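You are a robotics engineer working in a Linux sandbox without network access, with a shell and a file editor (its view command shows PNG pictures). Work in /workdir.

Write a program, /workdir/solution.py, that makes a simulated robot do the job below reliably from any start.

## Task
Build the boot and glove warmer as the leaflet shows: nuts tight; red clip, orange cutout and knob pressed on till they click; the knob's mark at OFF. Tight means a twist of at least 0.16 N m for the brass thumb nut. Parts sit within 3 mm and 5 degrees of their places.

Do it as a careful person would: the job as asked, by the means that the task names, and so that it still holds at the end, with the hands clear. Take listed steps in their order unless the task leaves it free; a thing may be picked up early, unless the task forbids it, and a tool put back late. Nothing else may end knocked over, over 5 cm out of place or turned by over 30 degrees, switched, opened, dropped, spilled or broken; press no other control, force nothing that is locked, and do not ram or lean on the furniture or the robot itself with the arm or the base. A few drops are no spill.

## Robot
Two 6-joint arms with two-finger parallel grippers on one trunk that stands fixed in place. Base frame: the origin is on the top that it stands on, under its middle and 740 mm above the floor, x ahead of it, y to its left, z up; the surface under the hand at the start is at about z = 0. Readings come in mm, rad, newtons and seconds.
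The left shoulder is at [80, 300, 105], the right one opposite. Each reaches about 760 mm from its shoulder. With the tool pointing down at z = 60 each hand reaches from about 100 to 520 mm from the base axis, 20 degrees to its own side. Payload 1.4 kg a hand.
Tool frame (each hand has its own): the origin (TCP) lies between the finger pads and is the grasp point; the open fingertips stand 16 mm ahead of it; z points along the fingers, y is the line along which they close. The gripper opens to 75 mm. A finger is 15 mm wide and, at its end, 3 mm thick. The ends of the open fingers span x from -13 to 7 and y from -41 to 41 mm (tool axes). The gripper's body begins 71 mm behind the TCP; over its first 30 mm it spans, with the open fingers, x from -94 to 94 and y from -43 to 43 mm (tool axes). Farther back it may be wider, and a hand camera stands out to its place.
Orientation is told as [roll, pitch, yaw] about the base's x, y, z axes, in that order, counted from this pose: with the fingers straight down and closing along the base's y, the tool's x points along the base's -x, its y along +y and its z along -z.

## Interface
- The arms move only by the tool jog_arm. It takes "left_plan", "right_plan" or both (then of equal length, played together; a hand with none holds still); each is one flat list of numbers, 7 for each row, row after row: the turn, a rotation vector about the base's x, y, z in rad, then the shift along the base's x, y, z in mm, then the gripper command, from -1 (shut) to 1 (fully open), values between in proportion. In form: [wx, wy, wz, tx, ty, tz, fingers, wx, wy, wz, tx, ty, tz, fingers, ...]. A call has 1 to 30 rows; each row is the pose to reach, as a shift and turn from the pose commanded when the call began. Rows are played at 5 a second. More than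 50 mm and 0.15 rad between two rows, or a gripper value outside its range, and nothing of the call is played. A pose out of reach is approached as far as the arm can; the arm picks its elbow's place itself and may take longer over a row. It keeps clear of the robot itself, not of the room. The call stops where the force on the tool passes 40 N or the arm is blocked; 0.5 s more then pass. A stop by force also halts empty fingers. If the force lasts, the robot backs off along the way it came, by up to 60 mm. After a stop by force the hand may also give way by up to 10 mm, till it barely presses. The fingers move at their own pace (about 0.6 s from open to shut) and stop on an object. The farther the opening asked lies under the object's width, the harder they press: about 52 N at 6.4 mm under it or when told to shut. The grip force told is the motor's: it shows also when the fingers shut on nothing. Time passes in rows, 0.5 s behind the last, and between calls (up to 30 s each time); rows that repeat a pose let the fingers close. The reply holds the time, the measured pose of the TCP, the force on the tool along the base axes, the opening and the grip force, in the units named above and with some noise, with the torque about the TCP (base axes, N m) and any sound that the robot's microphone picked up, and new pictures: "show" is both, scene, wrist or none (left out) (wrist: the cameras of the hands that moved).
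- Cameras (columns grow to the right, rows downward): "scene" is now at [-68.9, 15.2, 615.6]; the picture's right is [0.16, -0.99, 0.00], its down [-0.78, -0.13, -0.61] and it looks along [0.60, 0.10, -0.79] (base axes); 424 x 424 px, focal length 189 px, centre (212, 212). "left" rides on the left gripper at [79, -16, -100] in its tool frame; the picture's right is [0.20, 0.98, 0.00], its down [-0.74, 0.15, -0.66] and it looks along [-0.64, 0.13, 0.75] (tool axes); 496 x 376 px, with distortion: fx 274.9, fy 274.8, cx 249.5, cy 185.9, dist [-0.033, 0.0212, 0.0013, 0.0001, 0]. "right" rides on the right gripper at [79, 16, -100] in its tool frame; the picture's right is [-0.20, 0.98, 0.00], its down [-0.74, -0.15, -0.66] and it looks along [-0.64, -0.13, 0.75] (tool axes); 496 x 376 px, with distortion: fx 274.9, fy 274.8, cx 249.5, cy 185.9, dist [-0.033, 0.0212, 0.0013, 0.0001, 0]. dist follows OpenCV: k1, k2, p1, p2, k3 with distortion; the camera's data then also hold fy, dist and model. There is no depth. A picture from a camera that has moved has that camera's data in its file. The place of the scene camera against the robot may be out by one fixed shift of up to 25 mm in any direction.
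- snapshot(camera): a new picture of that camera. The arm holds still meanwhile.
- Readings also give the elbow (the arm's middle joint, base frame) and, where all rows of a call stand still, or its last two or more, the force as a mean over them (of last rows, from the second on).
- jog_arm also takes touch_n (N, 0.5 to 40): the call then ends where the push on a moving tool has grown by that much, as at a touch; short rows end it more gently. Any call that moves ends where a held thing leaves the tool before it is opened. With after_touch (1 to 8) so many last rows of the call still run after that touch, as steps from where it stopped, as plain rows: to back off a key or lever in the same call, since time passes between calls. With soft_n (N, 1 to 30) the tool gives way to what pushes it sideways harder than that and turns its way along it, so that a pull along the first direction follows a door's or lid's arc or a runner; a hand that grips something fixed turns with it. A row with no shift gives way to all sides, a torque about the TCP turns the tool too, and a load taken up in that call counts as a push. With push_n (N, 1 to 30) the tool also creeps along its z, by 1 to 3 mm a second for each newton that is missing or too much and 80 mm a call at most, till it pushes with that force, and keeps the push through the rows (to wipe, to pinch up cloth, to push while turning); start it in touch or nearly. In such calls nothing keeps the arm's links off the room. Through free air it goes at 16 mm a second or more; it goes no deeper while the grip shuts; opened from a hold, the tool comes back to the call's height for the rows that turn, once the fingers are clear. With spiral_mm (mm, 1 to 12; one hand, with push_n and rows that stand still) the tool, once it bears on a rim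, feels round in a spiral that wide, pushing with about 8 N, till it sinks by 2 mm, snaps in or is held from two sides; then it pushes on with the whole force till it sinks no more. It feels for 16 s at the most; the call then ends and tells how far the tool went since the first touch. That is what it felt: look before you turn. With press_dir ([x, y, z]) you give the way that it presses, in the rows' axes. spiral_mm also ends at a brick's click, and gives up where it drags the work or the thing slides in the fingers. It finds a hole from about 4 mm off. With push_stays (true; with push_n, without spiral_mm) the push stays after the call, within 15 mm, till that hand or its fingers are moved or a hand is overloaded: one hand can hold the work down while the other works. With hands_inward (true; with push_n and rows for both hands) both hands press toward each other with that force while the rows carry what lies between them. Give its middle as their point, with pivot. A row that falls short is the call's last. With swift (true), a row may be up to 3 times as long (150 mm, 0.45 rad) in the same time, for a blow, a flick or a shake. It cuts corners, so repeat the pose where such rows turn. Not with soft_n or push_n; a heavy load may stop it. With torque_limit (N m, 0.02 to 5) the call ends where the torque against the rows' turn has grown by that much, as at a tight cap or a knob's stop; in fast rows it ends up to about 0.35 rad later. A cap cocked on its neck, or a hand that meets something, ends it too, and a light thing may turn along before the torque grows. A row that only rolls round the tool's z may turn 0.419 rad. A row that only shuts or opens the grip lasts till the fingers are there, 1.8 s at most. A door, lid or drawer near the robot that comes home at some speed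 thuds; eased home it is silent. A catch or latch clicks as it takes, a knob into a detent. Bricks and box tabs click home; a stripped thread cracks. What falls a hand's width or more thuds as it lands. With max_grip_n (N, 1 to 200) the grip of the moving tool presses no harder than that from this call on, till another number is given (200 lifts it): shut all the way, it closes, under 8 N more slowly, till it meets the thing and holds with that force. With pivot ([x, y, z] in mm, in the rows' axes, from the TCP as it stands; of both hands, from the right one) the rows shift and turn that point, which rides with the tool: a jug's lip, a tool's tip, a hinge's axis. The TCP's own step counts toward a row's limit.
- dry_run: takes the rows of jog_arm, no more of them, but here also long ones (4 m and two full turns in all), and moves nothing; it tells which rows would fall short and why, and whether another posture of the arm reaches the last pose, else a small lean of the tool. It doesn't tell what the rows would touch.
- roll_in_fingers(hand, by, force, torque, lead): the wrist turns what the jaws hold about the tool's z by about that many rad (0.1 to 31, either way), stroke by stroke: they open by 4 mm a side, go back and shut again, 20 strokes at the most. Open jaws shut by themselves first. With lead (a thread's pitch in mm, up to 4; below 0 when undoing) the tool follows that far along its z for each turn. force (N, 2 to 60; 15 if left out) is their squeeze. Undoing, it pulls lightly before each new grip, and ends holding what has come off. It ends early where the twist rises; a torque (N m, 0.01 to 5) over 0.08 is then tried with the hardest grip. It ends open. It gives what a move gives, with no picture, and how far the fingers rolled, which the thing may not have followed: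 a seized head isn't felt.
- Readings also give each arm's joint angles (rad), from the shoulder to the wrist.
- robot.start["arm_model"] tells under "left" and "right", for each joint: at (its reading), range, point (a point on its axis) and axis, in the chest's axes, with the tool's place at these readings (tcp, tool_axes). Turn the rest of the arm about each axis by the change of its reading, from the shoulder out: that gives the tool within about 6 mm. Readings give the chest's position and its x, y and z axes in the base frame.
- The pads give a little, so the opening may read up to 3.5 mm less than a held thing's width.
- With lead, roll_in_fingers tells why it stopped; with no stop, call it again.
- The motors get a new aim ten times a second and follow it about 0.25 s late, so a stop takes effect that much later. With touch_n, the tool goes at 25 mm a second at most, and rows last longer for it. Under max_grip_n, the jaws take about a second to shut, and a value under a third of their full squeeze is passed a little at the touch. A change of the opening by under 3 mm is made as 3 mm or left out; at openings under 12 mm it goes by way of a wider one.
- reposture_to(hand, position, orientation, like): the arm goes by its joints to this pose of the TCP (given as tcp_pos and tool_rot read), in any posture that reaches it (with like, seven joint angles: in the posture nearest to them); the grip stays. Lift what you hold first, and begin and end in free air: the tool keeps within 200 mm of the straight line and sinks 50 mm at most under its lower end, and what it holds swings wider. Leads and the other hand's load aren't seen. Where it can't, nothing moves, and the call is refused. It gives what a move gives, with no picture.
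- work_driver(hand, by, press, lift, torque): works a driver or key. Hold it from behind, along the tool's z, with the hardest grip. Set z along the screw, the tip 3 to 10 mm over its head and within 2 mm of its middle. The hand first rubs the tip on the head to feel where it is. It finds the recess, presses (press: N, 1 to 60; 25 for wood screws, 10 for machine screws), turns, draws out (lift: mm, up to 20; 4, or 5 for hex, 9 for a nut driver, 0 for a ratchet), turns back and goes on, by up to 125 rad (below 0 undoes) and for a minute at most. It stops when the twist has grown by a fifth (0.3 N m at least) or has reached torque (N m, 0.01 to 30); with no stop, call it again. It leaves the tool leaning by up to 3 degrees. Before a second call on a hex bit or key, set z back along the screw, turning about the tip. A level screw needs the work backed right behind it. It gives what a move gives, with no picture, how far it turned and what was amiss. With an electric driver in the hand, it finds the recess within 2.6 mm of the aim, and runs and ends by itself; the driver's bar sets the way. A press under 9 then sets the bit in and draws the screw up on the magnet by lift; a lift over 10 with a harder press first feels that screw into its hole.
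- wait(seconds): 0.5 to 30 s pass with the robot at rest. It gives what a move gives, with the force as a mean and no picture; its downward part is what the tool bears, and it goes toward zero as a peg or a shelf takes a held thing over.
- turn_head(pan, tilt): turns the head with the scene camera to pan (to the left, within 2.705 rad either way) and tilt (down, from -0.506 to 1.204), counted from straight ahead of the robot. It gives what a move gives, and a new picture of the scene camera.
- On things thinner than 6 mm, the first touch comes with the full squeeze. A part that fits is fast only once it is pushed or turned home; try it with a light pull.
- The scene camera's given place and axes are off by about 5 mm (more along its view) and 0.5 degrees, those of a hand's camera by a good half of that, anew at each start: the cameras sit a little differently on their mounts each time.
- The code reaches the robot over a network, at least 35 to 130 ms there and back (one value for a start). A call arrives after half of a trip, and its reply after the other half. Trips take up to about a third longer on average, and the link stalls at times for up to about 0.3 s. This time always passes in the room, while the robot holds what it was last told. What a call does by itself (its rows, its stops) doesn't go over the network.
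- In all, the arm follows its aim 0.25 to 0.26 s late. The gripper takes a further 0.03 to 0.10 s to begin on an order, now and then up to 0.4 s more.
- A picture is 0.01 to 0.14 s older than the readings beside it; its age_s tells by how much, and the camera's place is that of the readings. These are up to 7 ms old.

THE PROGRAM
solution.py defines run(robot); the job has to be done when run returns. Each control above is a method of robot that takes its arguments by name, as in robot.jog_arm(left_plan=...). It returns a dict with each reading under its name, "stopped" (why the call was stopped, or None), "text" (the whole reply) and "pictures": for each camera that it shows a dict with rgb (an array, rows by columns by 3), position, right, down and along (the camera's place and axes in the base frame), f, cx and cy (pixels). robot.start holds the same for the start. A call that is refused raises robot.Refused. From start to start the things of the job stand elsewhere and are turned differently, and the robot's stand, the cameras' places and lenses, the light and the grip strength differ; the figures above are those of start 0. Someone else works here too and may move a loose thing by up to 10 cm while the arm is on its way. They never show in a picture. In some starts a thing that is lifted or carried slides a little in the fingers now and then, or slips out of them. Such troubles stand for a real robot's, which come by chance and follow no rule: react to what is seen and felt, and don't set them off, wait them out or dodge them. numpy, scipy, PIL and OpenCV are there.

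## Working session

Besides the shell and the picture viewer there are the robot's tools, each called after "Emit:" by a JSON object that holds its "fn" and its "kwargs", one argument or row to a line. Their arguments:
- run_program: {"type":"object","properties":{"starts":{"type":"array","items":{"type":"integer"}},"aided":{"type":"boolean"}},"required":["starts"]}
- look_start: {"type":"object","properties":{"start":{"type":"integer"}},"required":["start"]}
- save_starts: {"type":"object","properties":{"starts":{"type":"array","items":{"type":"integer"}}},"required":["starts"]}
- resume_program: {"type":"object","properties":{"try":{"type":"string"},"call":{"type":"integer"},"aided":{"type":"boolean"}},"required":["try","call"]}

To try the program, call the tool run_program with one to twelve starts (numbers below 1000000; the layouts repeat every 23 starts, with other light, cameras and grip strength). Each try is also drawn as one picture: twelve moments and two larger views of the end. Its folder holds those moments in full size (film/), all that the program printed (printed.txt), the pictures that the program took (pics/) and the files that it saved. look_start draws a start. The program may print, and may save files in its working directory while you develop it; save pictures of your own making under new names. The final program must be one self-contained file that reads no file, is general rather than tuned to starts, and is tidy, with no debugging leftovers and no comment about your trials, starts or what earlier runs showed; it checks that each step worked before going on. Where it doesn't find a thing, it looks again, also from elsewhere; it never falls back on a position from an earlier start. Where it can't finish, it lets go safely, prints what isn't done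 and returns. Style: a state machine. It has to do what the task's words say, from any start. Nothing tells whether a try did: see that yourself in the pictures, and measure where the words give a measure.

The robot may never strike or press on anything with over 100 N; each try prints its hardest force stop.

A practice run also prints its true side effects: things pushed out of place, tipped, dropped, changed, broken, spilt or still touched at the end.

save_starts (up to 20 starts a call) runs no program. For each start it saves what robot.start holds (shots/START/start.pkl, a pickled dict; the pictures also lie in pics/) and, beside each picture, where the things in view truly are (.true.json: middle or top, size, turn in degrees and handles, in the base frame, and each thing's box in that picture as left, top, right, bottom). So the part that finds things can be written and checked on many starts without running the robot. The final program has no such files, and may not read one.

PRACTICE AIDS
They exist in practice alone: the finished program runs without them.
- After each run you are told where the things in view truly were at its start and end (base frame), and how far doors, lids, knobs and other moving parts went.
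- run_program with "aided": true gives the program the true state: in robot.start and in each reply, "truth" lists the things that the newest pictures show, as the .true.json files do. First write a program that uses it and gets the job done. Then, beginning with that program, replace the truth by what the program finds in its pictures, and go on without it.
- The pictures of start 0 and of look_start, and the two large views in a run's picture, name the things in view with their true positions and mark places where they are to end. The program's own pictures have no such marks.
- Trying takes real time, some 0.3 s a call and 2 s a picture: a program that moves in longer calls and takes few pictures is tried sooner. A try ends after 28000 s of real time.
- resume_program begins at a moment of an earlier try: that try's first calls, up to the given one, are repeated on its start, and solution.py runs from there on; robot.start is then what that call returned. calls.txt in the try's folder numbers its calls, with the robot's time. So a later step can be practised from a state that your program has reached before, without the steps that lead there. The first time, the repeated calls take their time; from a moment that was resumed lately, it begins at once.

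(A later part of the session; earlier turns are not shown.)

```bash
cd /workdir && cat src/e_detect.py
```

```text
# ---------------------------------------------------------------- finding the case

def find_case(view):
    """The case's pose in the base frame from the head's picture, by the dark board on the pale table; or None."""
    cell, corner, shape = 5.0, np.array([-200.0, -1000.0]), (220, 400)
    ground = np.dstack([*(np.indices(shape) * cell + corner[:, None, None]), np.full(shape, BOARD_TOP)])
    pixels = view.project(ground).astype(np.float32)
    red, green, blue = np.moveaxis(np.log(cv2.remap(view.rgb, pixels, None, cv2.INTER_LINEAR) + 4.0), -1, 0)
    near = (np.abs(ground[..., 0] - 250) < 250) & (np.abs(ground[..., 1]) < 400)
    table = near & (green > np.percentile(green[near], 45)) & (red - blue > np.percentile((red - blue)[near], 45))
    shade, redness, warmth = (m - np.median(m[table]) for m in (green, red - green, green - blue))
    wood = (np.abs(shade) < 0.3) & (np.abs(redness) < 0.07) & (np.abs(warmth) < 0.1)
    board = (shade < -0.35) & (shade > -1.4) & (redness > 0.1) & (warmth < 0.05)
    evidence = (board.astype(np.float32) - wood) * view.framed(pixels)
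    offsets = np.dstack(np.indices((201, 201)) - 100) * cell
    best = (0.2, None)
    for yaw in rad(np.arange(-60, 61, 2)):
        beyond = (np.abs(offsets @ about(Z, yaw)[:2, :2]) - BOARD.hi[:2]).max(-1)
        template = np.where(np.abs(beyond) < 50, -np.sign(beyond), 0).astype(np.float32)
        scores = cv2.filter2D(evidence, -1, template / np.abs(template).sum(), borderType=cv2.BORDER_CONSTANT)
        if scores.max() > best[0]:
            spot = corner + cell * np.array(np.unravel_index(scores.argmax(), shape))
            best = scores.max(), pose(np.r_[spot, 0], about(Z, yaw))
    return best[1]


def find_leaflet(views):
    def fitted(start):
        return fit_edges(views, [SHEET], start, certainty([0.1, 0.1, 3], [15, 15, 0.2]), [(BULK, HERE)], (8, 4, 2))

    outline = carry(LEAFLET_PLACE @ LEANING, SHEET.rims[:, :3])
    views = sorted(views, key=lambda view: -view.shows(outline).sum())[:6]
    best = max((fitted(shifted(LEAFLET_PLACE @ LEANING, (x, y, 0))) for x in (-4, 10) for y in range(-70, 71, 14)),
               key=lambda fit: fit.support)
    return fitted(best.T).T @ inv(LEANING) if best.support > 0.4 else LEAFLET_PLACE


# ---------------------------------------------------------------- finding the parts

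UNKNOWN = COLOURS.index("any")


def on_table(points):
    return ((points[..., :2] > TABLE[0]) & (points[..., :2] < TABLE[1])).all(-1)


class Scene:
    """A view's pixels sorted by colour, and the depth and colour of what is known to stand in it."""

    def __init__(self, view, things):
        self.view, self.rays = view, view.rays(view.grid).astype(np.float32)
        self.depth = view.eye[2] / np.maximum(-self.rays[..., 2], 1e-3)
        self.backdrop = np.where(on_table(view.eye + self.rays * self.depth[..., None]), 0, UNKNOWN).astype(np.uint8)
        self.depth[~view.open_to_view] = 0
        for solid, T in things:
            self.add(solid, T)
        self.labels = self.sort_pixels()

    def add(self, solid, T):
        eye = carry(inv(T), [self.view.eye])[0]
        for piece in solid.bulk:
            corners = self.view.project(carry(T, list(itertools.product(*zip(piece.lo, piece.hi))))) / 2
            (left, top), (right, bottom) = np.maximum([corners.min(0) - 2, corners.max(0) + 3], 0).astype(int)
            window = np.s_[top:bottom, left:right]
            depth = piece.entry(eye, self.rays[window] @ axes(T) + 1e-9, -0.5)
            nearer = depth < self.depth[window]
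            self.depth[window][nearer] = depth[nearer]
            self.backdrop[window][nearer] = COLOURS.index(piece.colour)

    def sort_pixels(self):
        tones = np.log(cv2.GaussianBlur(self.view.rgb.astype(np.float32), (0, 0), 0.6) + 8) @ TONES
        ground = (self.backdrop < 2) & (self.depth > 0)
        casts = tones[::2, ::2][ground] - np.array([PAINTS["wood"][0], PAINTS["board"][0]])[self.backdrop[ground], :3]
        casts = casts[(np.abs(casts - WOOD_TONE) < [0.6, 0.12, 0.12]).all(1)]
        tones = np.moveaxis(tones - (np.median(casts, 0) if len(casts) > 150 else WOOD_TONE), -1, 0).astype(np.float32)
        misfits = [np.min([sum(np.log(spread) + 3 * np.log1p(((tone - mean) / spread) ** 2 / 5)
                               for tone, mean, spread in zip(tones, blob[:3], blob[3:])) for blob in blobs], 0)
                   for blobs in PAINTS.values()]
        return np.argmin(misfits, 0).astype(np.uint8)

    def sample(self, points):
        """For each point: the colour of its pixel, whether it is in plain view, and the colour of what lies behind."""
        pixels = self.view.project(points)
        column, row = np.moveaxis(np.clip(pixels + 0.5, 0, self.view.size - 1).astype(int), -1, 0)
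        seen = self.view.framed(pixels, 0) & (norm(points - self.view.eye) < self.depth[row // 2, column // 2] + 4)
        return self.labels[row, column], seen, self.backdrop[row // 2, column // 2]


def evidence(scenes, kind, T):
    """For each pose of a part: by how many pixels the scenes speak for it, and how many could."""
    points, normals, colours, areas = kind.solid.dots
    points, normals = carry(T, points), normals @ np.swapaxes(axes(T), -1, -2)
    total, possible = np.zeros((2, len(T)))
    for scene in scenes:
        sight = scene.view.eye - points
        pixels = np.einsum("hnk,hnk->hn", sight, normals) * areas * scene.view.focal[0] ** 2 / norm(sight) ** 3
        poses, dots = np.nonzero(pixels > 0)
        labels, seen, behind = scene.sample(points[poses, dots])
        worth = AGREEMENT[colours[dots], labels, behind]
        pixels = pixels[poses, dots] * (seen & np.isfinite(worth))
        total += np.bincount(poses, pixels * np.nan_to_num(worth), len(T))
        possible += np.bincount(poses, pixels, len(T))
    return total, possible


def ground_under(points):
    return np.where((np.abs(points[..., :2]) < BOARD.hi[:2]).all(-1), BOARD_TOP, 0.0)


def laid(kind, rot, middle):
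    """Poses in which a part, turned by rot, touches the table or the board with its middle over a point."""
    T = pose(np.c_[middle[:, :2], np.zeros(len(middle))] - rot @ kind.middle, rot)
    points = carry(T, kind.solid.balls[:, :3])
    return shifted(T, np.outer((ground_under(points) - points[..., 2]).max(1), Z))


def best_scenes(scenes, point, count):
    """The scenes that show a place best."""
    around = point + 18 * np.array([X, -X, Y, -Y, Z])
    worth = np.array([scene.sample(around)[1].mean() / norm(scene.view.eye - point) for scene in scenes])
    return [scenes[k] for k in np.argsort(-worth)[:count] if worth[k] > 0]


def guess_pose(scenes, kind, rest, spot, rng):
    """The pose near a spot in which a part that rests this way agrees best with the colours."""
    turning = not (kind.round and abs(rest[2, 2]) > 0.9 and len(kind.alike) > 1)
    count = 160 if turning else 50
    spread = np.ptp(kind.solid.corners @ rest.T, axis=0)[:2].max() / 4 + 3
    rot = about(Z, rng.uniform(0, 2 * np.pi, count)) @ rest
    middle = spot + rng.normal(0, spread, (count, 3))
    for shift, yaw, tilt in ((0.5, 16, 0), (0.3, 9, 0), (0.15, 5, 5), (0.1, 3, 5), (0.05, 2, 3), (0, 0, 0)):
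        T = laid(kind, rot, middle)
        scores = evidence(scenes, kind, T)[0]
        best = np.argsort(-scores)[:5]
        if scores[best[0]] < 0 and yaw < 10:
            break
        keep = np.r_[best, best[rng.integers(0, 5, count // 4) // 2], best[rng.integers(0, 5, count // 8)]]
        fresh = (np.arange(len(keep)) >= 5)[:, None]
        flips = about(Z, np.pi * (rng.random(len(keep)) < 0.25) * fresh[:, 0])
        rot = turn(rng.normal(0, rad([tilt, tilt, yaw]), (len(keep), 3)) * fresh) @ flips @ rot[keep]
        middle = middle[keep] + rng.normal(0, shift * spread + 0.5, (len(keep), 3)) * fresh
    return T[best[0]], scores[best[0]]


def likely_spots(scenes, kinds, area):
    """For each kind, the spots within an area (two corners) over which its colour gathers."""
    cell = 5.0
    flat = np.dstack(np.meshgrid(*[np.arange(low, high, cell) for low, high in np.transpose(area)], indexing="ij"))
    points = np.stack([np.dstack([flat, ground_under(flat) + height]) for height in (4, 13, 30)])
    votes = {kind.colour: np.zeros(points.shape[:3], np.float32) for kind in kinds}
    views = np.zeros(points.shape[:3])
    for scene in scenes:
        labels, seen, behind = scene.sample(points)
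        views += seen
        for colour, tally in votes.items():
            tally += seen * np.nan_to_num(AGREEMENT[COLOURS.index(colour), labels, behind])
    spots = {}
    for kind in kinds:
        share = np.maximum(votes[kind.colour] / (views + 1), 0)[:1 if kind is DECK else 3].mean(0)
        share = cv2.GaussianBlur(share, (0, 0), np.median(kind.size) / cell / 4)
        peaks = np.argwhere((share == cv2.dilate(share, np.ones((7, 7)))) & (share > 0.04))
        peaks = peaks[np.argsort(-share[tuple(peaks.T)])][:14 if kind.colour in ("white", "black") else 6]
        spots[kind] = points[1][tuple(peaks.T)]
    return spots


def refine(views, kind, T, others, turns=(5, 5, 8), shifts=(3, 3, 1.5)):
    """Fits a part to the edges in the views, from a pose that is known to about so many degrees and mm."""
    to_middle = lever(kind.middle_of(T) - at(T))
    info = to_middle.T @ certainty(turns, shifts) @ to_middle
    return fit_edges(views, [kind.solid], T, info, others, (3, 2, 1.5))


def rested(views, kind, T, others):
    """Fits a part that lies on the table or the board: flat on a face if that fits as well as tilted."""
    def lowered(rot, T):
        return laid(kind, rot[None], kind.middle_of(T)[None])[0]

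    free = refine(views, kind, T, others, (6, 6, 8), (3, 3, 2))
    free = refine(views, kind, lowered(axes(free.T), free.T), others, (2, 2, 4), (2, 2, 0.3))
    up = axes(free.T)[2]
    faces = np.array([Z, -Z, unit(up * [1, 1, 0])] if kind.round else [X, -X, Y, -Y, Z, -Z])
    face = axes(free.T) @ faces[np.argmax(faces @ up)]
    flat = refine(views, kind, lowered(aligning(face, Z) @ axes(free.T), free.T), others, (0.02, 0.02, 4), (2, 2, 0.02))
    return flat if flat.support > free.support - 0.04 else free


def with_mark(views, T):
    """The knob's pose, turned about its axis to where the views show its red mark."""
    turns = T @ pose(rot=about(Z, rad(np.arange(0, 360, 3))))
    points = carry(turns, [(r, y, 19) for r in (5, 7, 9, 11) for y in (-0.7, 0.7)])
    redness = np.zeros(len(turns))
    for view in views:
        if view.shows(points[:, -1]).all() and (view.eye - points[0, 0]) @ axes(T)[:, 2] > 0:
            rgb = np.log(cv2.remap(view.rgb, view.project(points).astype(np.float32), None, cv2.INTER_LINEAR) + 8.0)
            redness += (rgb[..., 0] - rgb[..., 1]).mean(1)
    return turns[redness.argmax()]


@dataclass(eq=False)
class Guess:
    score: float
    kind: Kind
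    T: np.ndarray
    rest: np.ndarray
    scenes: list
    judged: bool = False


def find_parts(scenes, wanted, area, others, rng):
    """Looks within an area for the wanted numbers of each kind, the plainest first. Gives (kind, pose) pairs."""
    def judged(kind, T, near):
        fit = rested([scene.view for scene in near], kind, T, others)
        (total,), (possible,) = evidence(near, kind, fit.T[None])
        plausible = total > max((0.3 if fit.support < 0.65 else 0.05) * possible, 30) and fit.support > 0.35
        return total * (0.3 + fit.support) / 1.3 * plausible, fit.T

    guesses, found, wanted, others = [], [], Counter(wanted), list(others)
    for kind, spots in likely_spots(scenes, list(wanted), area).items():
        for spot in spots:
            near = best_scenes(scenes, spot, 5)
            for rest in kind.rests if near else ():
                T, score = guess_pose(near, kind, rest, spot, rng)
                guesses.append(Guess(score, kind, T, rest, near))
    while guesses:
        guess = max(guesses, key=lambda guess: guess.score * (0.93 if guess.rest is UPSIDE_DOWN else 1))
        kind, near = guess.kind, guess.scenes
        if wanted[kind] <= 0 or guess.score <= 0:
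            guesses.remove(guess)
        elif not guess.judged:
            (guess.score, guess.T), guess.judged = judged(kind, guess.T, near), True
        else:
            guesses.remove(guess)
            found.append((kind, with_mark([scene.view for scene in near], guess.T) if kind is KNOB else guess.T))
            others.append((kind.solid, guess.T))
            wanted[kind] -= 1
            for scene in scenes:
                scene.add(kind.solid, guess.T)
            for rival in guesses:
                middle = rival.kind.middle_of(rival.T)
                if wanted[rival.kind] > 0 and norm(middle - kind.middle_of(guess.T)) < 120 + kind.size.max() / 2:
                    score = evidence(rival.scenes, rival.kind, rival.T[None])[0][0]
                    if 0 < score < 0.7 * rival.score:
                        rival.T, score = guess_pose(rival.scenes, rival.kind, rival.rest, middle, rng)
                    inside = kind.solid.distance(carry(inv(guess.T) @ rival.T, rival.kind.solid.dots[0])) < 0
                    rival.score, rival.judged = score * (inside.mean() < 0.1), False
    return found
```

```bash
cd /workdir && sed -n 108,165p src/b_solid.py; cat src/f_bench.py src/g_plan.py
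```

```text
        profile = [(self.radius, z, 1, 0, width) for z, width in spread(low, high - dome)]
        profile += [(r, low, 0, -1, width) for r, width in spread(self.bore, self.radius)]
        profile += [(r, high, 0, 1, width) for r, width in spread(self.bore, self.radius - dome)]
        for arc, width in spread(0, dome * np.pi / 2):
            out, up = np.cos(arc / dome), np.sin(arc / dome)
            profile.append((self.radius - dome * (1 - out), high - dome * (1 - up), out, up, width))
        for r, z, out, up, width in profile:
            arcs, lengths = np.transpose(spread(0, 2 * np.pi * r))
            radial = about(Z, arcs / r) @ X
            yield np.r_[self.xy, z] + r * radial, out * radial + up * Z, width * lengths[0]


class Solid:
    """A rigid union of boxes and tubes. A piece that isn't solid is a marking or a hole on another."""

    def __init__(self, *pieces, spacing=2.5):
        self.pieces, self.spacing = pieces, spacing
        self.bulk = [piece for piece in pieces if piece.solid]
        self.lo = np.min([piece.lo for piece in pieces], 0)
        self.hi = np.max([piece.hi for piece in pieces], 0)
        self.corners = np.array(list(itertools.product(*zip(self.lo, self.hi))))

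    def distance(self, points):
        return np.min([piece.distance(points) for piece in self.bulk], 0)

    def hides(self, points, eye, slack=0.1):
        """Which points the solid hides from the eye (both in its own frame)."""
        ray = eye - points + 1e-7
        return np.any([piece.entry(points, ray, slack + 0.45 * piece.fillet) < 1 for piece in self.bulk], 0)

    @cached_property
    def balls(self):
        """Rows of centre and radius along the solid's outside, to keep it clear of things."""
        spacing = np.clip(norm(self.hi - self.lo) / 10, 6, 16)
        points = [points for piece in self.bulk for found in (piece.rims(spacing), piece.skin(1.5 * spacing))
                  for points, *_ in found]
        points = np.vstack(points)
        return np.c_[points, np.zeros(len(points))]

    @cached_property
    def dots(self):
        """Points spread over the outside, with their normals, their colours and the area that each stands for."""
        size = self.hi - self.lo
        spacing = min(np.sqrt(size @ np.roll(size, 1) / 90), 15)
        found = []
        for piece in self.bulk:
            own = np.vstack([np.c_[points, np.broadcast_to(normals, points.shape), np.full(len(points), area)]
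                             for points, normals, area in piece.skin(spacing)])
            for other in self.bulk:
                own = own[(other.distance(own[:, :3] + 0.3 * own[:, 3:6]) > 0) | (other is piece)]
            found.append(own)
        found = np.vstack(found)
        colours = np.zeros(len(found), int)
        for piece in self.pieces:
            colours[piece.distance(found[:, :3]) < 0.01] = COLOURS.index(piece.colour)
        return found[:, :3], found[:, 3:6], colours, found[:, 6]

    @cached_property


# ---------------------------------------------------------------- the arms and the room they have

STIFFNESS = np.array([80, 80, 80, 10, 10, 10]) * 1000.0


class Arm:
    """An arm's readings, what it was last told, and its geometry in the case's frame."""

    def __init__(self, hand, reading):
        self.hand, self.cal, self.q = hand, None, None
        self.drift, self.bias = np.zeros(6), np.zeros(6)
        self.read(reading)
        self.aim, self.adrift, self.asked = self.q, True, WIDEST
        self.part, self.hold, self.width, self.belief = None, None, 0.0, None
        picture = reading["pictures"][hand]
        self.mount = inv(forward(hand, self.q)) @ camera_of(picture)
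        self.lens = View(picture, HERE, tool=inv(self.mount), opening=WIDEST)

    def read(self, reading):
        tool = Rotation.from_euler("xyz", reading[f"{self.hand}_tool_rot"]).as_matrix() @ DOWN
        q = inverse(self.hand, pose(reading[f"{self.hand}_tcp_pos"], tool))
        if self.q is not None:
            self.drift = np.clip(self.drift + (q - self.q) / 0.004, -1, 1)
        self.q, self.opening = q, reading[f"{self.hand}_gripper_width"]
        self.force, self.moment = (np.array(reading[f"{self.hand}_{name}"], float) for name in ("force", "moment"))

    @property
    def tool(self):
        return self.cal.tool(self.hand, self.q, self.drift)

    @property
    def root(self):
        return carry(self.cal.footing(self.hand), [base_of(self.hand)])[0]

    @property
    def load(self):
        """The balls of the held part, in the tool's frame."""
        return None if self.part is None else riding(self.part.kind, self.hold)

    def tool_at(self, q):
        return self.cal.tool(self.hand, q)

    def joints(self, tool):
        """The readings at which the tool truly has these poses."""
        q = inverse(self.hand, inv(self.cal.footing(self.hand)) @ tool)
        return q - self.cal.bend(self.hand, q)

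    def balls(self, q, opening, load=None):
        centres, radii = arm_balls(self.hand, q + self.cal.bend(self.hand, q), opening, load)
        return carry(self.cal.footing(self.hand), centres), radii

    def giving(self, q, force, point):
        """What to add to the joints' aim so that a point on the tool pushes with this force."""
        back = inv(self.cal.footing(self.hand))
        rates = jacobian(self.hand, q + self.cal.bend(self.hand, q), carry(back, [point])[0])
        return (axes(back) @ force) @ rates[..., 3:, :] / STIFFNESS


def riding(kind, hold):
    """A part's balls in the frame in which it has the pose hold."""
    return np.c_[carry(hold, kind.solid.balls[:, :3]), kind.solid.balls[:, 3]]


def leeway(q):
    """How far joint angles are from the nearest end of a joint's range."""
    return np.minimum(q - JOINT_MIN, JOINT_MAX - q).min(-1)


def clearance(centres, radii, things, cap=30.0):
    """For each set of balls, its least distance from the table and the (solid, pose) pairs, up to cap."""
    least = np.minimum((centres[..., 2] - radii).min(-1), cap)
    lo, hi = (centres - radii[:, None]).min(1) - cap, (centres + radii[:, None]).max(1) + cap
    for solid, T in things:
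        corners = carry(T, solid.corners)
        near = np.flatnonzero((lo < corners.max(0)).all(1) & (hi > corners.min(0)).all(1) & (least > 0))
        if len(near):
            local = carry(inv(T), centres[near])
            reach = radii + least[near, None]
            sets, balls = np.nonzero(np.maximum(solid.lo - local, local - solid.hi).max(-1) < reach)
            if len(sets):
                np.minimum.at(least, near[sets], solid.distance(local[sets, balls]) - radii[balls])
    return least


@dataclass(eq=False)
class Part:
    kind: Kind
    T: np.ndarray
    step: Step = None

    @property
    def middle(self):
        return self.kind.middle_of(self.T)


UNSEEN = Solid(Box(*TABLE.T, (0, 160)))
ROOM = Solid(Box((TABLE[1, 0] + 10, 900), (-1200, 1200), (0, 900)), Box((-900, 900), (720, 1200), (0, 900)),
             Box((-900, 900), (-760, -1200), (0, 900)))


class Bench:
    """What stands on the table, as far as it is known."""

    def __init__(self, cal, arms):
        self.cal, self.arms = cal, arms
        self.parts, self.leaflet, self.surveyed = [], LEAFLET_PLACE, False

    def standing(self, without=()):
        """The fixtures and the parts that no hand holds, as (solid, pose) pairs."""
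        held = [arm.part for arm in self.arms]
        return [(CASE, HERE), (BOARD, HERE), (PEGS, HERE), (LEAFLET, self.leaflet)] + [
            (part.kind.solid, part.T) for part in self.parts if part not in without and part not in held]

    def obstacles(self, arm=None, without=()):
        """All that may be in a hand's way; for a given arm also the other arm."""
        things = self.standing(without) + [(TRUNK, self.cal.base()), (ROOM, HERE)]
        for other in self.arms if arm else ():
            if other is not arm:
                things.append((Solid(Balls(*other.balls(other.q, other.opening))), HERE))
        return things + ([] if self.surveyed else [(UNSEEN, HERE)])


# ---------------------------------------------------------------- routes through free air

JOINT_REACH = np.array([350, 380, 380, 230, 180, 110])


class Router:
    """Finds short ways in joint space that keep an arm, and what it holds, clear of things."""
    MARGIN = 16.0

    def __init__(self, arm, things, rng):
        self.arm, self.things, self.rng = arm, things, rng

    def room(self, q):
        return clearance(*self.arm.balls(q, self.arm.opening, self.arm.load), self.things, self.MARGIN + 2)

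    def route(self, start, goal):
        """The waypoints after start, or None. Near a tight start or goal the margin is eased."""
        ends = np.array([start, goal])
        tight = np.minimum(self.room(ends) - 0.5, self.MARGIN)

        def free(q):
            away = norm((q[:, None] - ends) * JOINT_REACH)
            return self.room(q) >= np.minimum((tight + 0.15 * np.maximum(away - 15, 0)).min(1), self.MARGIN)

        def linked(a, b):
            count = int(norm((b - a) * JOINT_REACH) / 12) + 2
            q = np.linspace(a, b, count)
            return free(q[count // 4::max(1, count // 4)]).all() and free(q).all()

        if linked(start, goal):
            return [goal]
        for count, spread in ((70, 0.6), (160, 1.0), (300, 1.6)):
            shares = np.clip(self.rng.uniform(-0.4, 1.4, (4 * count, 1)), 0, 1)
            noise = self.rng.normal(0, [0.2, 0.4, 0.4, 0.4, 0.2, 0.3], (4 * count, 6)) - [0, 0.2, 0.1, 0.1, 0, 0]
            nodes = start + shares * (goal - start) + noise * spread * self.rng.uniform(0.15, 1, shares.shape)
            nodes = nodes[leeway(nodes) > 0.02]
            nodes = np.vstack([ends, nodes[free(nodes)][:count]])
            lengths = norm((nodes[:, None] - nodes) * JOINT_REACH) + 30
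            known = set()
            for _ in range(4 * count):
                before = dijkstra(lengths, indices=1, return_predecessors=True)[1]
                if before[0] < 0:
                    break
                path = [0]
                while path[-1] != 1:
                    path.append(before[path[-1]])
                for a, b in zip(path, path[1:]):
                    if (a, b) not in known and not linked(nodes[a], nodes[b]):
                        lengths[a, b] = lengths[b, a] = 0
                        break
                    known.add((a, b))
                else:
                    return list(nodes[path[1:]])
        return None


# ---------------------------------------------------------------- choosing grasps and where to change them

BACK = 40.0
LIFT = 30.0


def backed(tool, distance):
    return tool @ pose((0, 0, -distance))


@dataclass(eq=False)
class Spot:
    """A pose for a part: where it lies, where it may be set down to be taken anew, or its seat."""
    T: np.ndarray
    step: Step = None
    toll: float = 0.0

    @property
    def lift(self):
        return self.step.depth + 20 if self.step else LIFT

    @property
    def back(self):
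        return 0.75 * BACK if self.step else BACK

    def opening(self, width, spare):
        return min(WIDEST, width + (7 if self.step else spare))


@dataclass
class Plan:
    """The next transfer of a part: the tool's pose on the part, and the part's poses at its start and end."""
    cost: float
    part: Part
    arm: Arm
    grasp: np.ndarray
    width: float
    spare: float
    source: Spot
    target: Spot


class Planner:
    """Finds the cheapest chain of transfers that takes a part to its seat."""
    TRANSFER = 2.5

    def __init__(self, bench, part, least=0.8, spare=13, without=()):
        self.bench, self.part, self.kind, self.least, self.spare = bench, part, part.kind, least, spare
        self.grasps, self.widths, self.prices = self.kind.grasps
        self.things = bench.obstacles(without=[part, *without])
        self.holder = next((arm for arm in bench.arms if arm.part is part), None)
        if self.holder:
            self.grasps = np.concatenate([[self.kind.alike @ inv(self.holder.hold)], self.grasps])
            self.widths, self.prices = np.r_[self.holder.width, self.widths], np.r_[3.0, self.prices]
        self.spots, self.costs, self.checked = [], [], []

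    def add(self, spot, costs=None):
        self.spots.append(spot)
        self.costs.append(np.array([self.reach(arm, spot) for arm in self.bench.arms]) if costs is None else costs)
        self.checked.append(np.full(self.costs[-1].shape, costs is not None))

    def reach(self, arm, spot):
        """What each grasp costs at a spot as far as the joints go."""
        tools = spot.T @ self.grasps
        costs = np.full(tools.shape[:2], np.inf, np.float32)
        usable = (tools[..., 2, 2] < 0.1) & (tools[..., 2, 3] + 79 * tools[..., 2, 0] - 100 * tools[..., 2, 2] > 25)
        usable[usable] = leeway(inverse(arm.hand, inv(arm.cal.footing(arm.hand)) @ tools[usable])) > 0
        if usable.any():
            tools = tools[usable]
            q = arm.joints(np.array([tools, backed(tools, spot.back), shifted(tools, spot.lift * Z)]))
            room, slant = leeway(q).min(0), 1 + tools[:, 2, 2]
            cost = 1.5 * slant + 0.4 * np.abs(tools[:, 2, 1]) + 0.05 * np.abs(q[0, :, 4:]).sum(1)
            cost += (norm(at(tools)[:, :2] - arm.root[:2]) / 550) ** 4 + 0.3 * np.exp(-room / 0.06)
            if spot.step:
                giving = arm.giving(q[0], -spot.step.push * Z, at(spot.T))
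                room = np.minimum(room, leeway(q[0] + giving) + 0.03)
                cost += 1.5 * slant + 4 * norm(giving[:, 3:])
            costs[usable] = np.where(room > 0.035, cost, np.inf)
        return costs

    def check(self, k, side, partner):
        """Adds the cost of tight room to the most promising grasps of one arm at a spot."""
        spot, arm, costs = self.spots[k], self.bench.arms[side], self.costs[k][side]
        rank = np.where(self.checked[k][side], np.inf, costs + partner[:, None])
        best = np.argsort(rank, None)[:min(120, np.isfinite(rank).sum())]
        families, copies = np.unravel_index(best, rank.shape)
        for width in np.unique(self.widths[families]):
            which = families[self.widths[families] == width], copies[self.widths[families] == width]
            tools = spot.T @ self.grasps[which]
            room = np.full(len(tools), 12.0)
            for back, lift, spare in ((0, 0, 0), (0.3, 0, 0), (0.6, 0, 0), (1, 0, 2), (0, 0.5, 0), (0, 1, 2)):
                alive = room > self.least
                if alive.any():
                    q = arm.joints(shifted(backed(tools[alive], back * spot.back), lift * spot.lift * Z))
                    balls = arm.balls(q, spot.opening(width, self.spare))
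                    room[alive] = np.minimum(room[alive], clearance(*balls, self.things, 12) - spare)
            costs[which] += np.where(room > self.least, 1.5 * np.exp(-room / 3), np.inf)
            self.checked[k][side][which] = True

    def search(self):
        """The first transfer of the cheapest chain from the first spot to the second, or None."""
        def links(k):
            return (best + best[k] + self.prices).min((1, 2)) + self.TRANSFER + (tolls + tolls[k]) / 2

        best, tolls = np.array([costs.min(2) for costs in self.costs]), np.array([spot.toll for spot in self.spots])
        lengths = np.array([links(k) for k in range(len(best))])
        while True:
            total, after = dijkstra(np.where(np.isfinite(lengths), lengths, 0), indices=1, return_predecessors=True)
            if after[0] < 0:
                return None
            legs, k = [], 0
            while k != 1:
                both = best[k] + best[after[k]] + self.prices
                legs.append((k, after[k], *np.unravel_index(both.argmin(), both.shape)))
                k = after[k]
            open_ends = [(k, other, side) for a, b, side, family in legs for k, other in ((a, b), (b, a))
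                         if not self.checked[k][side, family, self.costs[k][side, family].argmin()]]
            if not open_ends:
                break
            for k, other, side in open_ends:
                self.check(k, side, best[other, side] + self.prices)
                best[k] = self.costs[k].min(2)
                lengths[k] = lengths[:, k] = links(k)
        a, b, side, family = legs[0]
        ends = [Spot(self.spots[k].T @ self.kind.alike[self.costs[k][side, family].argmin()], self.spots[k].step)
                for k in (a, b)]
        return Plan(total[0], self.part, self.bench.arms[side], self.grasps[family, 0], self.widths[family], self.spare,
                    *ends)

    def free_places(self, count):
        """Flat, free places on the table: some that suit each arm and some that suit both."""
        radius = norm(self.kind.size[:2]) / 2 if self.kind.rests == (UPRIGHT,) else self.kind.size.max() / 2
        grid = np.array(list(itertools.product(range(-280, 281, 15), range(-525, 526, 15), [0.0])))
        ground = ground_under(grid[:, None] + (radius + 8) * np.array([X, Y, -X, -Y, X + Y, -X - Y]))
        flat = (np.ptp(ground, axis=1) == 0) & on_table(grid + 100 * (X + Y)) & on_table(grid - 100 * (X + Y))
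        grid = grid[flat] + ground[flat, :1] * Z
        others = [(solid, T) for solid, T in self.things if solid is not BOARD]
        room = np.min([solid.distance(carry(inv(T), grid + 12 * Z)) for solid, T in others], 0) - radius
        strain = np.array([np.abs(norm(grid[:, :2] - arm.root[:2]) - 270) / 150 for arm in self.bench.arms]) ** 2
        places = []
        for worth in (*strain, strain.max(0)):
            worth = np.where(room > 14, worth + 2 * np.exp(-room / 30) + norm(grid - self.part.middle) / 800, np.inf)
            for _ in range(count):
                if np.isfinite(worth.min()):
                    places.append(grid[worth.argmin()])
                    worth[norm(grid - places[-1]) < 60] = np.inf
        return places

    def add_stages(self, rests, count):
        for place, rest in itertools.product(self.free_places(count), rests):
            upright = abs(rest[2, 2]) > 0.9
            alike = len(self.kind.alike)
            yaws = [0] if upright and alike >= 24 else range(0, 180 if alike in (4, 48) else 360, 30)
            toll = (0 if upright else 1.5 if self.kind.round else 0.3) + norm(place - self.part.middle) / 1500
            for yaw in yaws:
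                self.add(Spot(self.kind.resting(about(Z, rad(yaw)) @ rest, place, place[2]), toll=toll))

    def plan(self, target):
        """The next transfer on the way to the target spot, or None."""
        held = None
        if self.holder:
            held = np.full((2, *self.grasps.shape[:2]), np.inf, np.float32)
            held[self.bench.arms.index(self.holder), 0, 0] = -3.0
        self.add(Spot(self.part.T), held)
        self.add(target)
        plan = self.search()
        for rests, count, enough in (((UPRIGHT,), 2, 6.0), (self.kind.rests, 2, 16.0), (self.kind.rests[:2], 5, np.inf)):
            if plan is None or plan.cost > enough:
                self.add_stages(rests, count)
                plan = self.search()
        return plan
```

```bash
cd /workdir && cat src/h_rig.py src/j_hands.py src/k_job.py
```

```text
# ---------------------------------------------------------------- driving the robot

class Setback(Exception):
    """Something didn't go as planned; the state machine looks again and decides anew."""


class Stop(Setback):
    """The robot ended a move early."""


SHAKE = np.array([0.7, 1, -1, 1, 1, 1])
FRICTION = np.array([5, 10, 10, 10, 9, 9]) * 1e-3


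def shaking(amplitudes):
    """Offsets of the joints' aim that change sign from row to row and so break the joints' friction."""
    return np.outer(amplitudes * (-1) ** np.arange(len(amplitudes)), SHAKE)


class Rig:
    """The robot's calls, in joint angles and in the case's frame."""

    def __init__(self, robot):
        self.robot, self.rng = robot, np.random.default_rng(0)
        self.arms = [Arm(hand, robot.start) for hand in HANDS]
        self.cal = self.bench = None
        self.heard = ""

    def anchor(self, case):
        """Sets up the case's frame from its rough pose in the base frame."""
        self.cal = Calibration({arm.hand: arm.mount for arm in self.arms}, case)
        self.bench = Bench(self.cal, self.arms)
        for arm in self.arms:
            arm.cal = self.cal

    def take(self, reply):
        for arm in self.arms:
            arm.read(reply)
        self.heard += reply["text"]
        return reply

    def jog(self, arm, rows, **options):
        """Plays rows of joint angles, with more rows put in where two lie too far apart."""
        rows = list(np.clip(rows, JOINT_MIN - 0.03, JOINT_MAX + 0.03))
        longest = np.array([0.148, 49.0]) * (3 if options.get("swift") else 1)
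        while rows:
            steps = gap(forward(arm.hand, arm.aim), forward(arm.hand, np.array(rows[:30])))
            count = np.argmax(np.r_[norm(steps[:, :3]) > 2.6, True][1:]) + 1
            strides = norm(np.diff(steps[:count], axis=0, prepend=np.zeros((1, 6))).reshape(-1, 2, 3))
            if (strides > longest).any():
                k = (strides > longest).any(1).argmax()
                rows.insert(k, (rows[k] + (rows[k - 1] if k else arm.aim)) / 2)
                continue
            plan = np.c_[steps[:count], np.full(count, 2 * arm.asked / WIDEST - 1)]
            reply = self.take(self.robot.jog_arm(**{f"{arm.hand}_plan": plan.ravel().tolist()}, **options))
            trace(arm, np.array(rows[:count]), options)  #DEV
            arm.aim, rows = rows[count - 1], rows[count:]
            if reply["stopped"] or "out of reach" in reply["text"]:
                dbg('STOP', remarks(reply), arm.aim, arm.q)  #DEV
                arm.aim, arm.adrift = arm.q, True
                raise Stop(f"the {arm.hand} arm was stopped: {reply['stopped'] or 'out of reach'}")

    def resync(self, arm):
        """Makes the commanded pose known again, which a stop or a call of the robot's own leaves in doubt."""
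        tool = forward(arm.hand, arm.aim)
        turned = Rotation.from_matrix(axes(tool) @ DOWN).as_euler("xyz")
        self.take(self.robot.reposture_to(hand=arm.hand, position=at(tool).tolist(), orientation=turned.tolist()))
        arm.adrift = False

    @staticmethod
    def paced(arm, path, pace):
        """Rows along a finely sampled path that start and end gently, about pace mm apart at the fastest."""
        steps = gap(forward(arm.hand, path[:-1]), forward(arm.hand, path[1:]))
        way = np.r_[0, np.cumsum(np.maximum(norm(steps[:, 3:]) / pace, norm(steps[:, :3]) / min(0.13, pace / 250)))]
        count = int(np.ceil(way[-1] + min(1.0, way[-1])))
        speeds = np.minimum(1, 0.5 + np.minimum(np.arange(count), np.arange(count)[::-1]))
        marks = way[-1] * np.cumsum(speeds) / max(speeds.sum(), 1e-9)
        return np.array([np.interp(marks, way, column) for column in path.T]).T if count else path[-1:]

    def travel(self, arm, goal, pace=42.0):
        """Goes through free air to these joint angles."""
        if arm.adrift:
            self.resync(arm)
        route = Router(arm, self.bench.obstacles(arm), self.rng).route(arm.aim, goal)
        if route is None:
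            raise Setback(f"no free way for the {arm.hand} arm")
        legs = zip([arm.aim] + route, route)
        self.jog(arm, np.vstack([self.paced(arm, np.linspace(a, b, 30), pace) for a, b in legs] + [goal]))

    def grip(self, arm, opening):
        if abs(opening - arm.asked) > 1:
            arm.asked = opening
            self.jog(arm, arm.aim[None])

    def glide(self, arm, tool, pace=14.0):
        """Goes straight to a pose of the tool."""
        start = arm.tool_at(arm.q)
        path = arm.joints(nudged(start, np.linspace(0, 1, 20)[:, None] * gap(start, tool)))
        self.follow(arm, self.paced(arm, path, pace))

    def follow(self, arm, rows, extra=0.0, **options):
        """Plays rows, aiming ahead by what friction holds each joint back."""
        if arm.adrift:
            self.resync(arm)
        rows = np.vstack([rows, rows[-1]])
        before = np.vstack([[arm.q] * 3, rows])[:len(rows)]
        self.jog(arm, rows + FRICTION * np.tanh((rows - before) / 0.004) + arm.bias + extra, **options)

    def settle(self, arm, tool):
        """Shakes the arm to rest at a nearby pose of the tool."""
        goal = arm.joints(tool)
        self.jog(arm, goal + arm.bias + shaking(np.r_[np.linspace(0.03, 0.005, 12), 0]))
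        arm.drift = np.zeros(6)
        arm.bias = np.clip(arm.bias + 0.3 * (goal - arm.q), -0.02, 0.02)

    def look(self, arm, learn=True):
        """Takes a picture with a hand's camera and learns from the fixtures in it. Gives the view, truly placed."""
        picture = self.robot.snapshot(camera=arm.hand)["pictures"][arm.hand]
        tool = arm.tool
        view = View(picture, tool @ self.cal.mount(arm.hand), arm.hand, arm.q, arm.drift, tool, arm.opening)
        others = [(part.kind.solid, tool @ arm.hold if part is arm.part else part.T) for part in self.bench.parts]
        view.sighting = fit = self.cal.sight(view, [CASE, BOARD], others)
        if fit.support > 0.5 and fit.count > (200 if self.cal.slack(view) > 4 else 40):
            if learn:
                self.cal.learn(view, fit)
            view.camera = fit.T if fit.count > 200 else self.cal.camera(arm.hand, arm.q, arm.drift)
        keep(view, self)  #DEV
        return view


# ---------------------------------------------------------------- choosing where to look from

def viewpoints(arm, things, rng, count=5000, lowest=90):
    """Random joint angles at which the empty hand is well clear of things and its camera looks down."""
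    q = rng.uniform([-1.7, -0.9, 0.6, -0.6, -0.7, -1.95], [1.7, 1.0, 2.4, 1.48, 0.7, 1.95], (4 * count, 6))
    tool = forward(arm.hand, q)
    q = q[(tool[:, 2, 3] > lowest) & (tool[:, 2, 3] < 380) & (tool[:, 2, 2] < -0.45)][:count]
    ahead = at(forward(arm.hand, q)) - base_of(arm.hand)
    return q[(ahead[:, 0] > 20) & (norm(ahead[:, :2]) > 130)]


def sight_quality(arm, q, points, blockers=()):
    """How well each point shows from each set of joint angles, from 0 to 1."""
    cameras = arm.cal.camera(arm.hand, q)
    local = carry(inv(cameras), points)
    pixels = arm.lens.project(local)
    spots = np.clip(pixels, 0, arm.lens.size - 1).astype(int) // 2
    seen = arm.lens.framed(pixels, 12) & arm.lens.open_to_view[spots[..., 1], spots[..., 0]]
    sight = at(cameras)[:, None] - points + 1e-7
    for solid, T in blockers:
        rays, starts = sight[seen] @ axes(T), np.broadcast_to(carry(inv(T), points), sight.shape)[seen]
        seen[seen] = ~np.any([piece.entry(starts, rays, 1.0) < 1 for piece in solid.bulk], 0)
    distance = norm(sight)
    return seen * np.clip((750 - distance) / 400, 0, 1) * np.clip(sight[..., 2] / distance / 0.35 - 1, 0, 1)


# ---------------------------------------------------------------- handling a part

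def between_pads(kind, hold, grasp):
    """The pose that a part takes when the pads close on it."""
    if kind.round:
        rot = aligning(axes(hold) @ Z, unit(axes(hold) @ Z * [1, 0, 1]))
    else:
        rot = aligning(axes(hold) @ axes(grasp) @ Y, Y)
    return pose(rot @ at(hold) * [1, 0, 1], rot @ axes(hold))


class Hands:
    """Picks parts up, sets them down and fits them, checking by sight and feel."""

    def __init__(self, rig):
        self.rig, self.bench = rig, rig.bench

    def approach(self, plan):
        """Brings the hand behind its grasp and looks at the part from there."""
        rig, arm = self.rig, plan.arm
        opening = plan.source.opening(plan.width, plan.spare)
        rig.grip(arm, min(arm.asked, opening))
        rig.travel(arm, arm.joints(backed(plan.source.T @ plan.grasp, BACK)))
        rig.grip(arm, opening)
        return rig.look(arm)

    def pick(self, plan):
        rig, arm, part = self.rig, plan.arm, plan.part
        view = self.approach(plan)
        others = self.bench.standing([part])
        fit = refine([view], part.kind, plan.source.T, others, (2, 2, 3), (2, 2, 0.5))
        dbg('  pre', round(fit.support, 2), fit.count, deg(gap(plan.source.T, fit.T)))  #DEV
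        part.T = fit.T
        tool = part.T @ plan.grasp
        rig.glide(arm, tool)
        dbg('  glide miss', deg(gap(arm.tool, tool)), (arm.joints(tool) - arm.q) * 1000)  #DEV
        if norm(at(tool) - at(arm.tool)) > 1.8:
            rig.glide(arm, tool)
            dbg('  glide miss', deg(gap(arm.tool, tool)), (arm.joints(tool) - arm.q) * 1000)  #DEV
        before = arm.tool
        rig.grip(arm, 0)
        dbg('  closed', arm.opening, plan.width, deg(gap(before, arm.tool)))  #DEV
        if abs(arm.opening + 1.5 - plan.width) > 4:
            raise Setback(f"the grasp on the {part.kind.name} failed")
        arm.part, arm.width = part, plan.width
        arm.hold = between_pads(part.kind, inv(arm.tool) @ part.T, plan.grasp)
        to_pads = lever(-at(arm.hold))
        arm.belief = arm.hold, to_pads.T @ certainty((1, 2, 1), (1.0, 1.0, 0.8)) @ to_pads
        rig.glide(arm, shifted(arm.tool, LIFT * Z))
        self.inspect(arm, rig.look(arm))

    def inspect(self, arm, view):
        """Fits the held part's pose in the fingers to a view."""
        (hold, info), to_case = arm.belief, np.kron(np.eye(2), axes(view.tool))
        fit = fit_edges([view], [arm.part.kind.solid], view.tool @ hold, to_case @ info @ to_case.T,
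                        self.bench.standing(), (4, 2, 1.5))
        dbg('  hold', round(fit.support, 2), fit.count, deg(gap(hold, inv(view.tool) @ fit.T)), 'sight', round(view.sighting.support, 2), view.sighting.count, deg(gap(arm.tool, view.tool)))  #DEV
        arm.hold = inv(view.tool) @ fit.T

    def sighted_seat(self, plan, touching=False):
        """Looks at the held part and its seat. Gives the seat where the arm's readings have it.

        A part that touches the seat's rim tells its height, which one picture leaves in doubt.
        """
        arm, step, seat = plan.arm, plan.target.step, plan.target.T
        view = self.rig.look(arm, learn=not touching)
        if step.onto:
            under = min((part for part in self.bench.parts if part.kind is step.onto and part.step),
                        key=lambda part: norm(at(part.T) - at(seat)))
            others = self.bench.standing([under]) + [(step.kind.solid, view.tool @ arm.hold)]
            fit = refine([view], under.kind, under.T, others, 0.3, 0.6)
            dbg('  under', round(fit.support, 2), fit.count, deg(gap(under.T, fit.T)))  #DEV
            seat = fit.T @ inv(under.step.seat) @ seat
        if touching:
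            (hold, info), up = arm.belief, np.r_[0, 0, 0, axes(view.tool)[2]]
            info = info + np.outer(up, up) / 0.5 ** 2
            too_high = at(view.tool @ hold)[2] - at(seat)[2] - step.depth
            arm.belief = nudged(hold, np.linalg.solve(info, -up * too_high / 0.5 ** 2)), info
        self.inspect(arm, view)
        return arm.tool @ inv(view.tool) @ seat

    def bring(self, plan):
        """Carries the held part over its target."""
        arm = plan.arm
        self.rig.travel(arm, arm.joints(shifted(plan.target.T @ inv(arm.hold), plan.target.lift * Z)), 32)

    def let_go(self, plan):
        rig, arm, part = self.rig, plan.arm, plan.part
        rig.jog(arm, arm.q[None])
        part.T = arm.tool @ arm.hold
        rig.grip(arm, plan.target.opening(arm.width, plan.spare))
        arm.part = None
        rig.glide(arm, backed(arm.tool, plan.target.back))

    def set_down(self, plan):
        rig, arm = self.rig, plan.arm
        self.inspect(arm, rig.look(arm))
        tool = plan.target.T @ inv(arm.hold)
        rig.glide(arm, shifted(tool, -1.5 * Z), 10)
        dbg('  down', deg(gap(arm.tool, tool)))  #DEV
        self.let_go(plan)
        view = rig.look(arm)
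        fit = refine([view], plan.part.kind, laid(plan.part.kind, axes(plan.target.T)[None], plan.part.middle[None])[0], self.bench.standing([plan.part]), (0.1, 0.1, 3), (2, 2, 0.1))
        dbg('  left', round(fit.support, 2), fit.count, deg(gap(plan.target.T, fit.T)))  #DEV
        plan.part.T = fit.T

    def bearing(self, arm, seat, height, force):
        """The joints' aim that holds the part this high over its seat and pushes it down with this force."""
        T = shifted(seat, height * Z)
        q = arm.joints(T @ inv(arm.hold))
        return q + arm.bias + arm.giving(q, -force * Z, at(T))

    def enter(self, plan):
        """Finds the way into the seat. Gives the seat where the arm's readings have it."""
        rig, arm, depth = self.rig, plan.arm, plan.target.step.depth
        seat = self.sighted_seat(plan)
        rig.glide(arm, shifted(seat, (depth + 5) * Z) @ inv(arm.hold))
        for attempt in range(14):
            aside = 0.45 * np.sqrt(max(0, attempt - 2)) * about(Z, 2.4 * attempt) @ X
            rig.settle(arm, shifted(seat, aside + (depth + 4) * Z) @ inv(arm.hold))
            if attempt == 0:
                seat = self.sighted_seat(plan)
            dbg('  hover', deg(gap(seat, arm.tool @ arm.hold)), aside)  #DEV
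            heights, forces = [3, 2, 1, 0, -0.5, -1, -1, -1, -1, -1, -1, -1], [0, 0, 0, 0, 0, 0, .5, 1, 1.5, 2, 3, 3]
            rows = [self.bearing(arm, shifted(seat, aside), depth + h, f) for h, f in zip(heights, forces)]
            rig.jog(arm, rows + shaking(np.r_[np.full(11, 0.024), 0]))
            miss = gap(seat, arm.tool @ arm.hold)
            dbg('  seek', deg(miss), arm.force)  #DEV
            if miss[5] < depth - 2.5:
                return seat
            if attempt < 2:
                seat = self.sighted_seat(plan, touching=True)
                dbg('  touching', deg(gap(seat, arm.tool @ arm.hold)))  #DEV
        raise Setback(f"the {plan.part.kind.name} didn't find its seat")

    def fit(self, plan):
        rig, arm, step = self.rig, plan.arm, plan.target.step
        seat = self.enter(plan)

        def where():
            return gap(seat, arm.tool @ arm.hold)

        rig.heard = ""
        for _ in range(12):
            before = where()[5]
            heights = np.maximum(before - np.array([2, 4, 6, 8, 8, 8]), 0)
            rig.jog(arm, [self.bearing(arm, seat, h, 2) for h in heights] + shaking(np.r_[np.full(5, 0.024), 0]))
            dbg('  lower', deg(where()), arm.force, sounds(rig.heard))  #DEV
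            if where()[5] > before - 1 or where()[5] < 0.3:
                break
        for force in np.arange(4, step.push + 1, 4):
            rows = np.linspace(arm.aim, self.bearing(arm, seat, max(0, where()[5] - 1), force), 3)[1:]
            rig.jog(arm, np.vstack([rows, rows[-1] + shaking(np.r_[np.full(3, 0.02), 0])]))
            dbg('  push', force, deg(where()), arm.force, sounds(rig.heard))  #DEV
            if "snap" in rig.heard or "click" in rig.heard:
                break
        rig.jog(arm, np.linspace(arm.aim, self.bearing(arm, seat, max(0, where()[5]), 0), 5)[1:] + shaking(np.array([0, 0.02, 0.015, 0])))
        dbg('  eased', deg(where()), arm.force)  #DEV
        self.let_go(plan)
        view = rig.look(arm)
        fit = refine([view], step.kind, plan.target.T, self.bench.standing([plan.part]), (2, 2, 3), (1, 1, 4))
        dbg('  left', round(fit.support, 2), fit.count, deg(gap(plan.target.T, fit.T)))  #DEV
        plan.part.T, plan.part.step = step.seat, step


# ---------------------------------------------------------------- the job

CELLS = np.array(list(itertools.product(range(-280, 341, 40), range(-560, 561, 40), [15.0])))
CASE_MARKS = np.array(list(itertools.product((-110, -40, 70), (-110, -40, 40, 110), [40.0])))


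class Job:
    def __init__(self, robot):
        self.rig, self.views = Rig(robot), []
        self.bench = self.hands = self.plan = None

    def rise(self, arm):
        """Lifts a hand from its start, high above all that may stand on the table."""
        start = forward(arm.hand, arm.aim)
        outward = unit((at(start) - base_of(arm.hand)) * [1, 1, 0])
        first = np.r_[np.cross(outward, Z) * rad(20), 85 * Z - 10 * outward]
        second = np.r_[np.cross(outward, Z) * rad(30), (235 - at(start)[2]) * Z - 70 * outward]
        path = nudged(start, np.vstack([np.linspace(0 * first, first, 12), np.linspace(first, second, 12)]))
        self.rig.resync(arm)
        self.rig.jog(arm, self.rig.paced(arm, inverse(arm.hand, path), 30))

    def park(self, arm):
        rest = np.array([0.6 * SIDE[arm.hand], -0.6, 1.6, 1.4, 0, 0])
        if np.abs(arm.aim - rest).max() > 0.05:
            self.rig.travel(arm, rest)

    def peer(self, arm, points, wants, blockers=()):
        """Takes the view that shows most of what is wanted. Gives the view and how well it shows each point."""
        rig = self.rig
        things = rig.bench.obstacles(arm)
        q = viewpoints(arm, things, rig.rng, 1500)
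        wanted = wants > 0
        worth = sight_quality(arm, q, points[wanted], blockers) @ wants[wanted]
        worth *= 1 - np.minimum(norm((q - arm.aim) * JOINT_REACH) / 3000, 0.5)
        for own in rig.cal.sightings[-8:] if not rig.bench.surveyed else ():
            if own[0] == arm.hand:
                worth *= np.clip(norm(q - own[1]) / 1.2, 0.3, 1)
        best = np.argsort(-worth)[:250]
        best = best[clearance(*arm.balls(q[best], WIDEST), things) > 22]
        if not len(best) or worth[best[0]] < 0.5:
            return None, 0.0
        rig.travel(arm, q[best[0]])
        view = rig.look(arm)
        self.views.append(view)
        return view, sight_quality(arm, q[best[:1]], points, blockers)[0]

    def survey(self):
        rig = self.rig
        blockers = [(BULK, HERE), (LEAFLET, rig.bench.leaflet)]
        wants = np.where(clearance(CELLS[:, None], np.zeros(1), blockers + [(TRUNK, rig.cal.base())]) > 1, 1.0, 0)
        wants *= np.where(np.abs(CELLS[:, 0] - 60) < 240, 1, 0.5)
        for arm in rig.arms:
            distance = np.array([norm(CELLS[:, :2] - a.root[:2]) for a in (arm, *rig.arms)])
            own = distance[0] < distance.min(0) + 120
            for _ in range(4):
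                view, _ = self.peer(arm, CASE_MARKS, np.ones(len(CASE_MARKS)))
                if view:
                    wants *= 0.5 ** sight_quality(arm, view.q[None], CELLS, blockers)[0]
            for _ in range(12):
                view, shown = self.peer(arm, CELLS, wants * own, blockers)
                gain = (wants * own * shown).sum()
                wants *= 0.3 ** shown
                if gain < 3:
                    break
            self.park(arm)
        return self.identify

    def begin(self):
        picture = self.rig.robot.start["pictures"]["scene"]
        self.rig.anchor(find_case(View(picture, camera_of(picture))))
        self.bench, self.hands = self.rig.bench, Hands(self.rig)
        for arm in self.rig.arms:
            self.rise(arm)
        for arm in self.rig.arms:
            self.park(arm)
        return self.survey

    def identify(self):
        bench, cal = self.bench, self.rig.cal
        for view in self.views:
            if view.sighting.support < 0.5 or view.sighting.count < 400:
                view.camera = cal.camera(view.hand, view.q, view.drift)
        bench.leaflet = find_leaflet(self.views)
        things = bench.standing() + [(TRUNK, cal.base())]
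        found = find_parts([Scene(view, things) for view in self.views], KIT, TABLE, things, self.rig.rng)
        bench.parts, bench.surveyed, self.views = [Part(kind, T) for kind, T in found], True, []
        return self.choose

    def choose(self):
        done = [part.step for part in self.bench.parts]
        step = next((step for step in STEPS if step not in done), None)
        if step is None:
            return None
        parts = [part for part in self.bench.parts if part.kind is step.kind and not part.step]
        for least, spare in ((0.8, 13), (-0.5, 8), (-4, 8)):
            plans = [Planner(self.bench, part, least, spare).plan(Spot(step.seat, step)) for part in parts]
            if any(plans):
                self.plan = min(filter(None, plans), key=lambda plan: plan.cost)
                dbg(self.plan)  #DEV
                return self.fetch
        return None

    def fetch(self):
        for arm in self.rig.arms:
            if arm is not self.plan.arm:
                self.park(arm)
        self.hands.pick(self.plan)
        return self.deliver

    def deliver(self):
        self.hands.bring(self.plan)
        if self.plan.target.step:
            self.hands.fit(self.plan)
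        else:
            self.hands.set_down(self.plan)
        return self.choose
```

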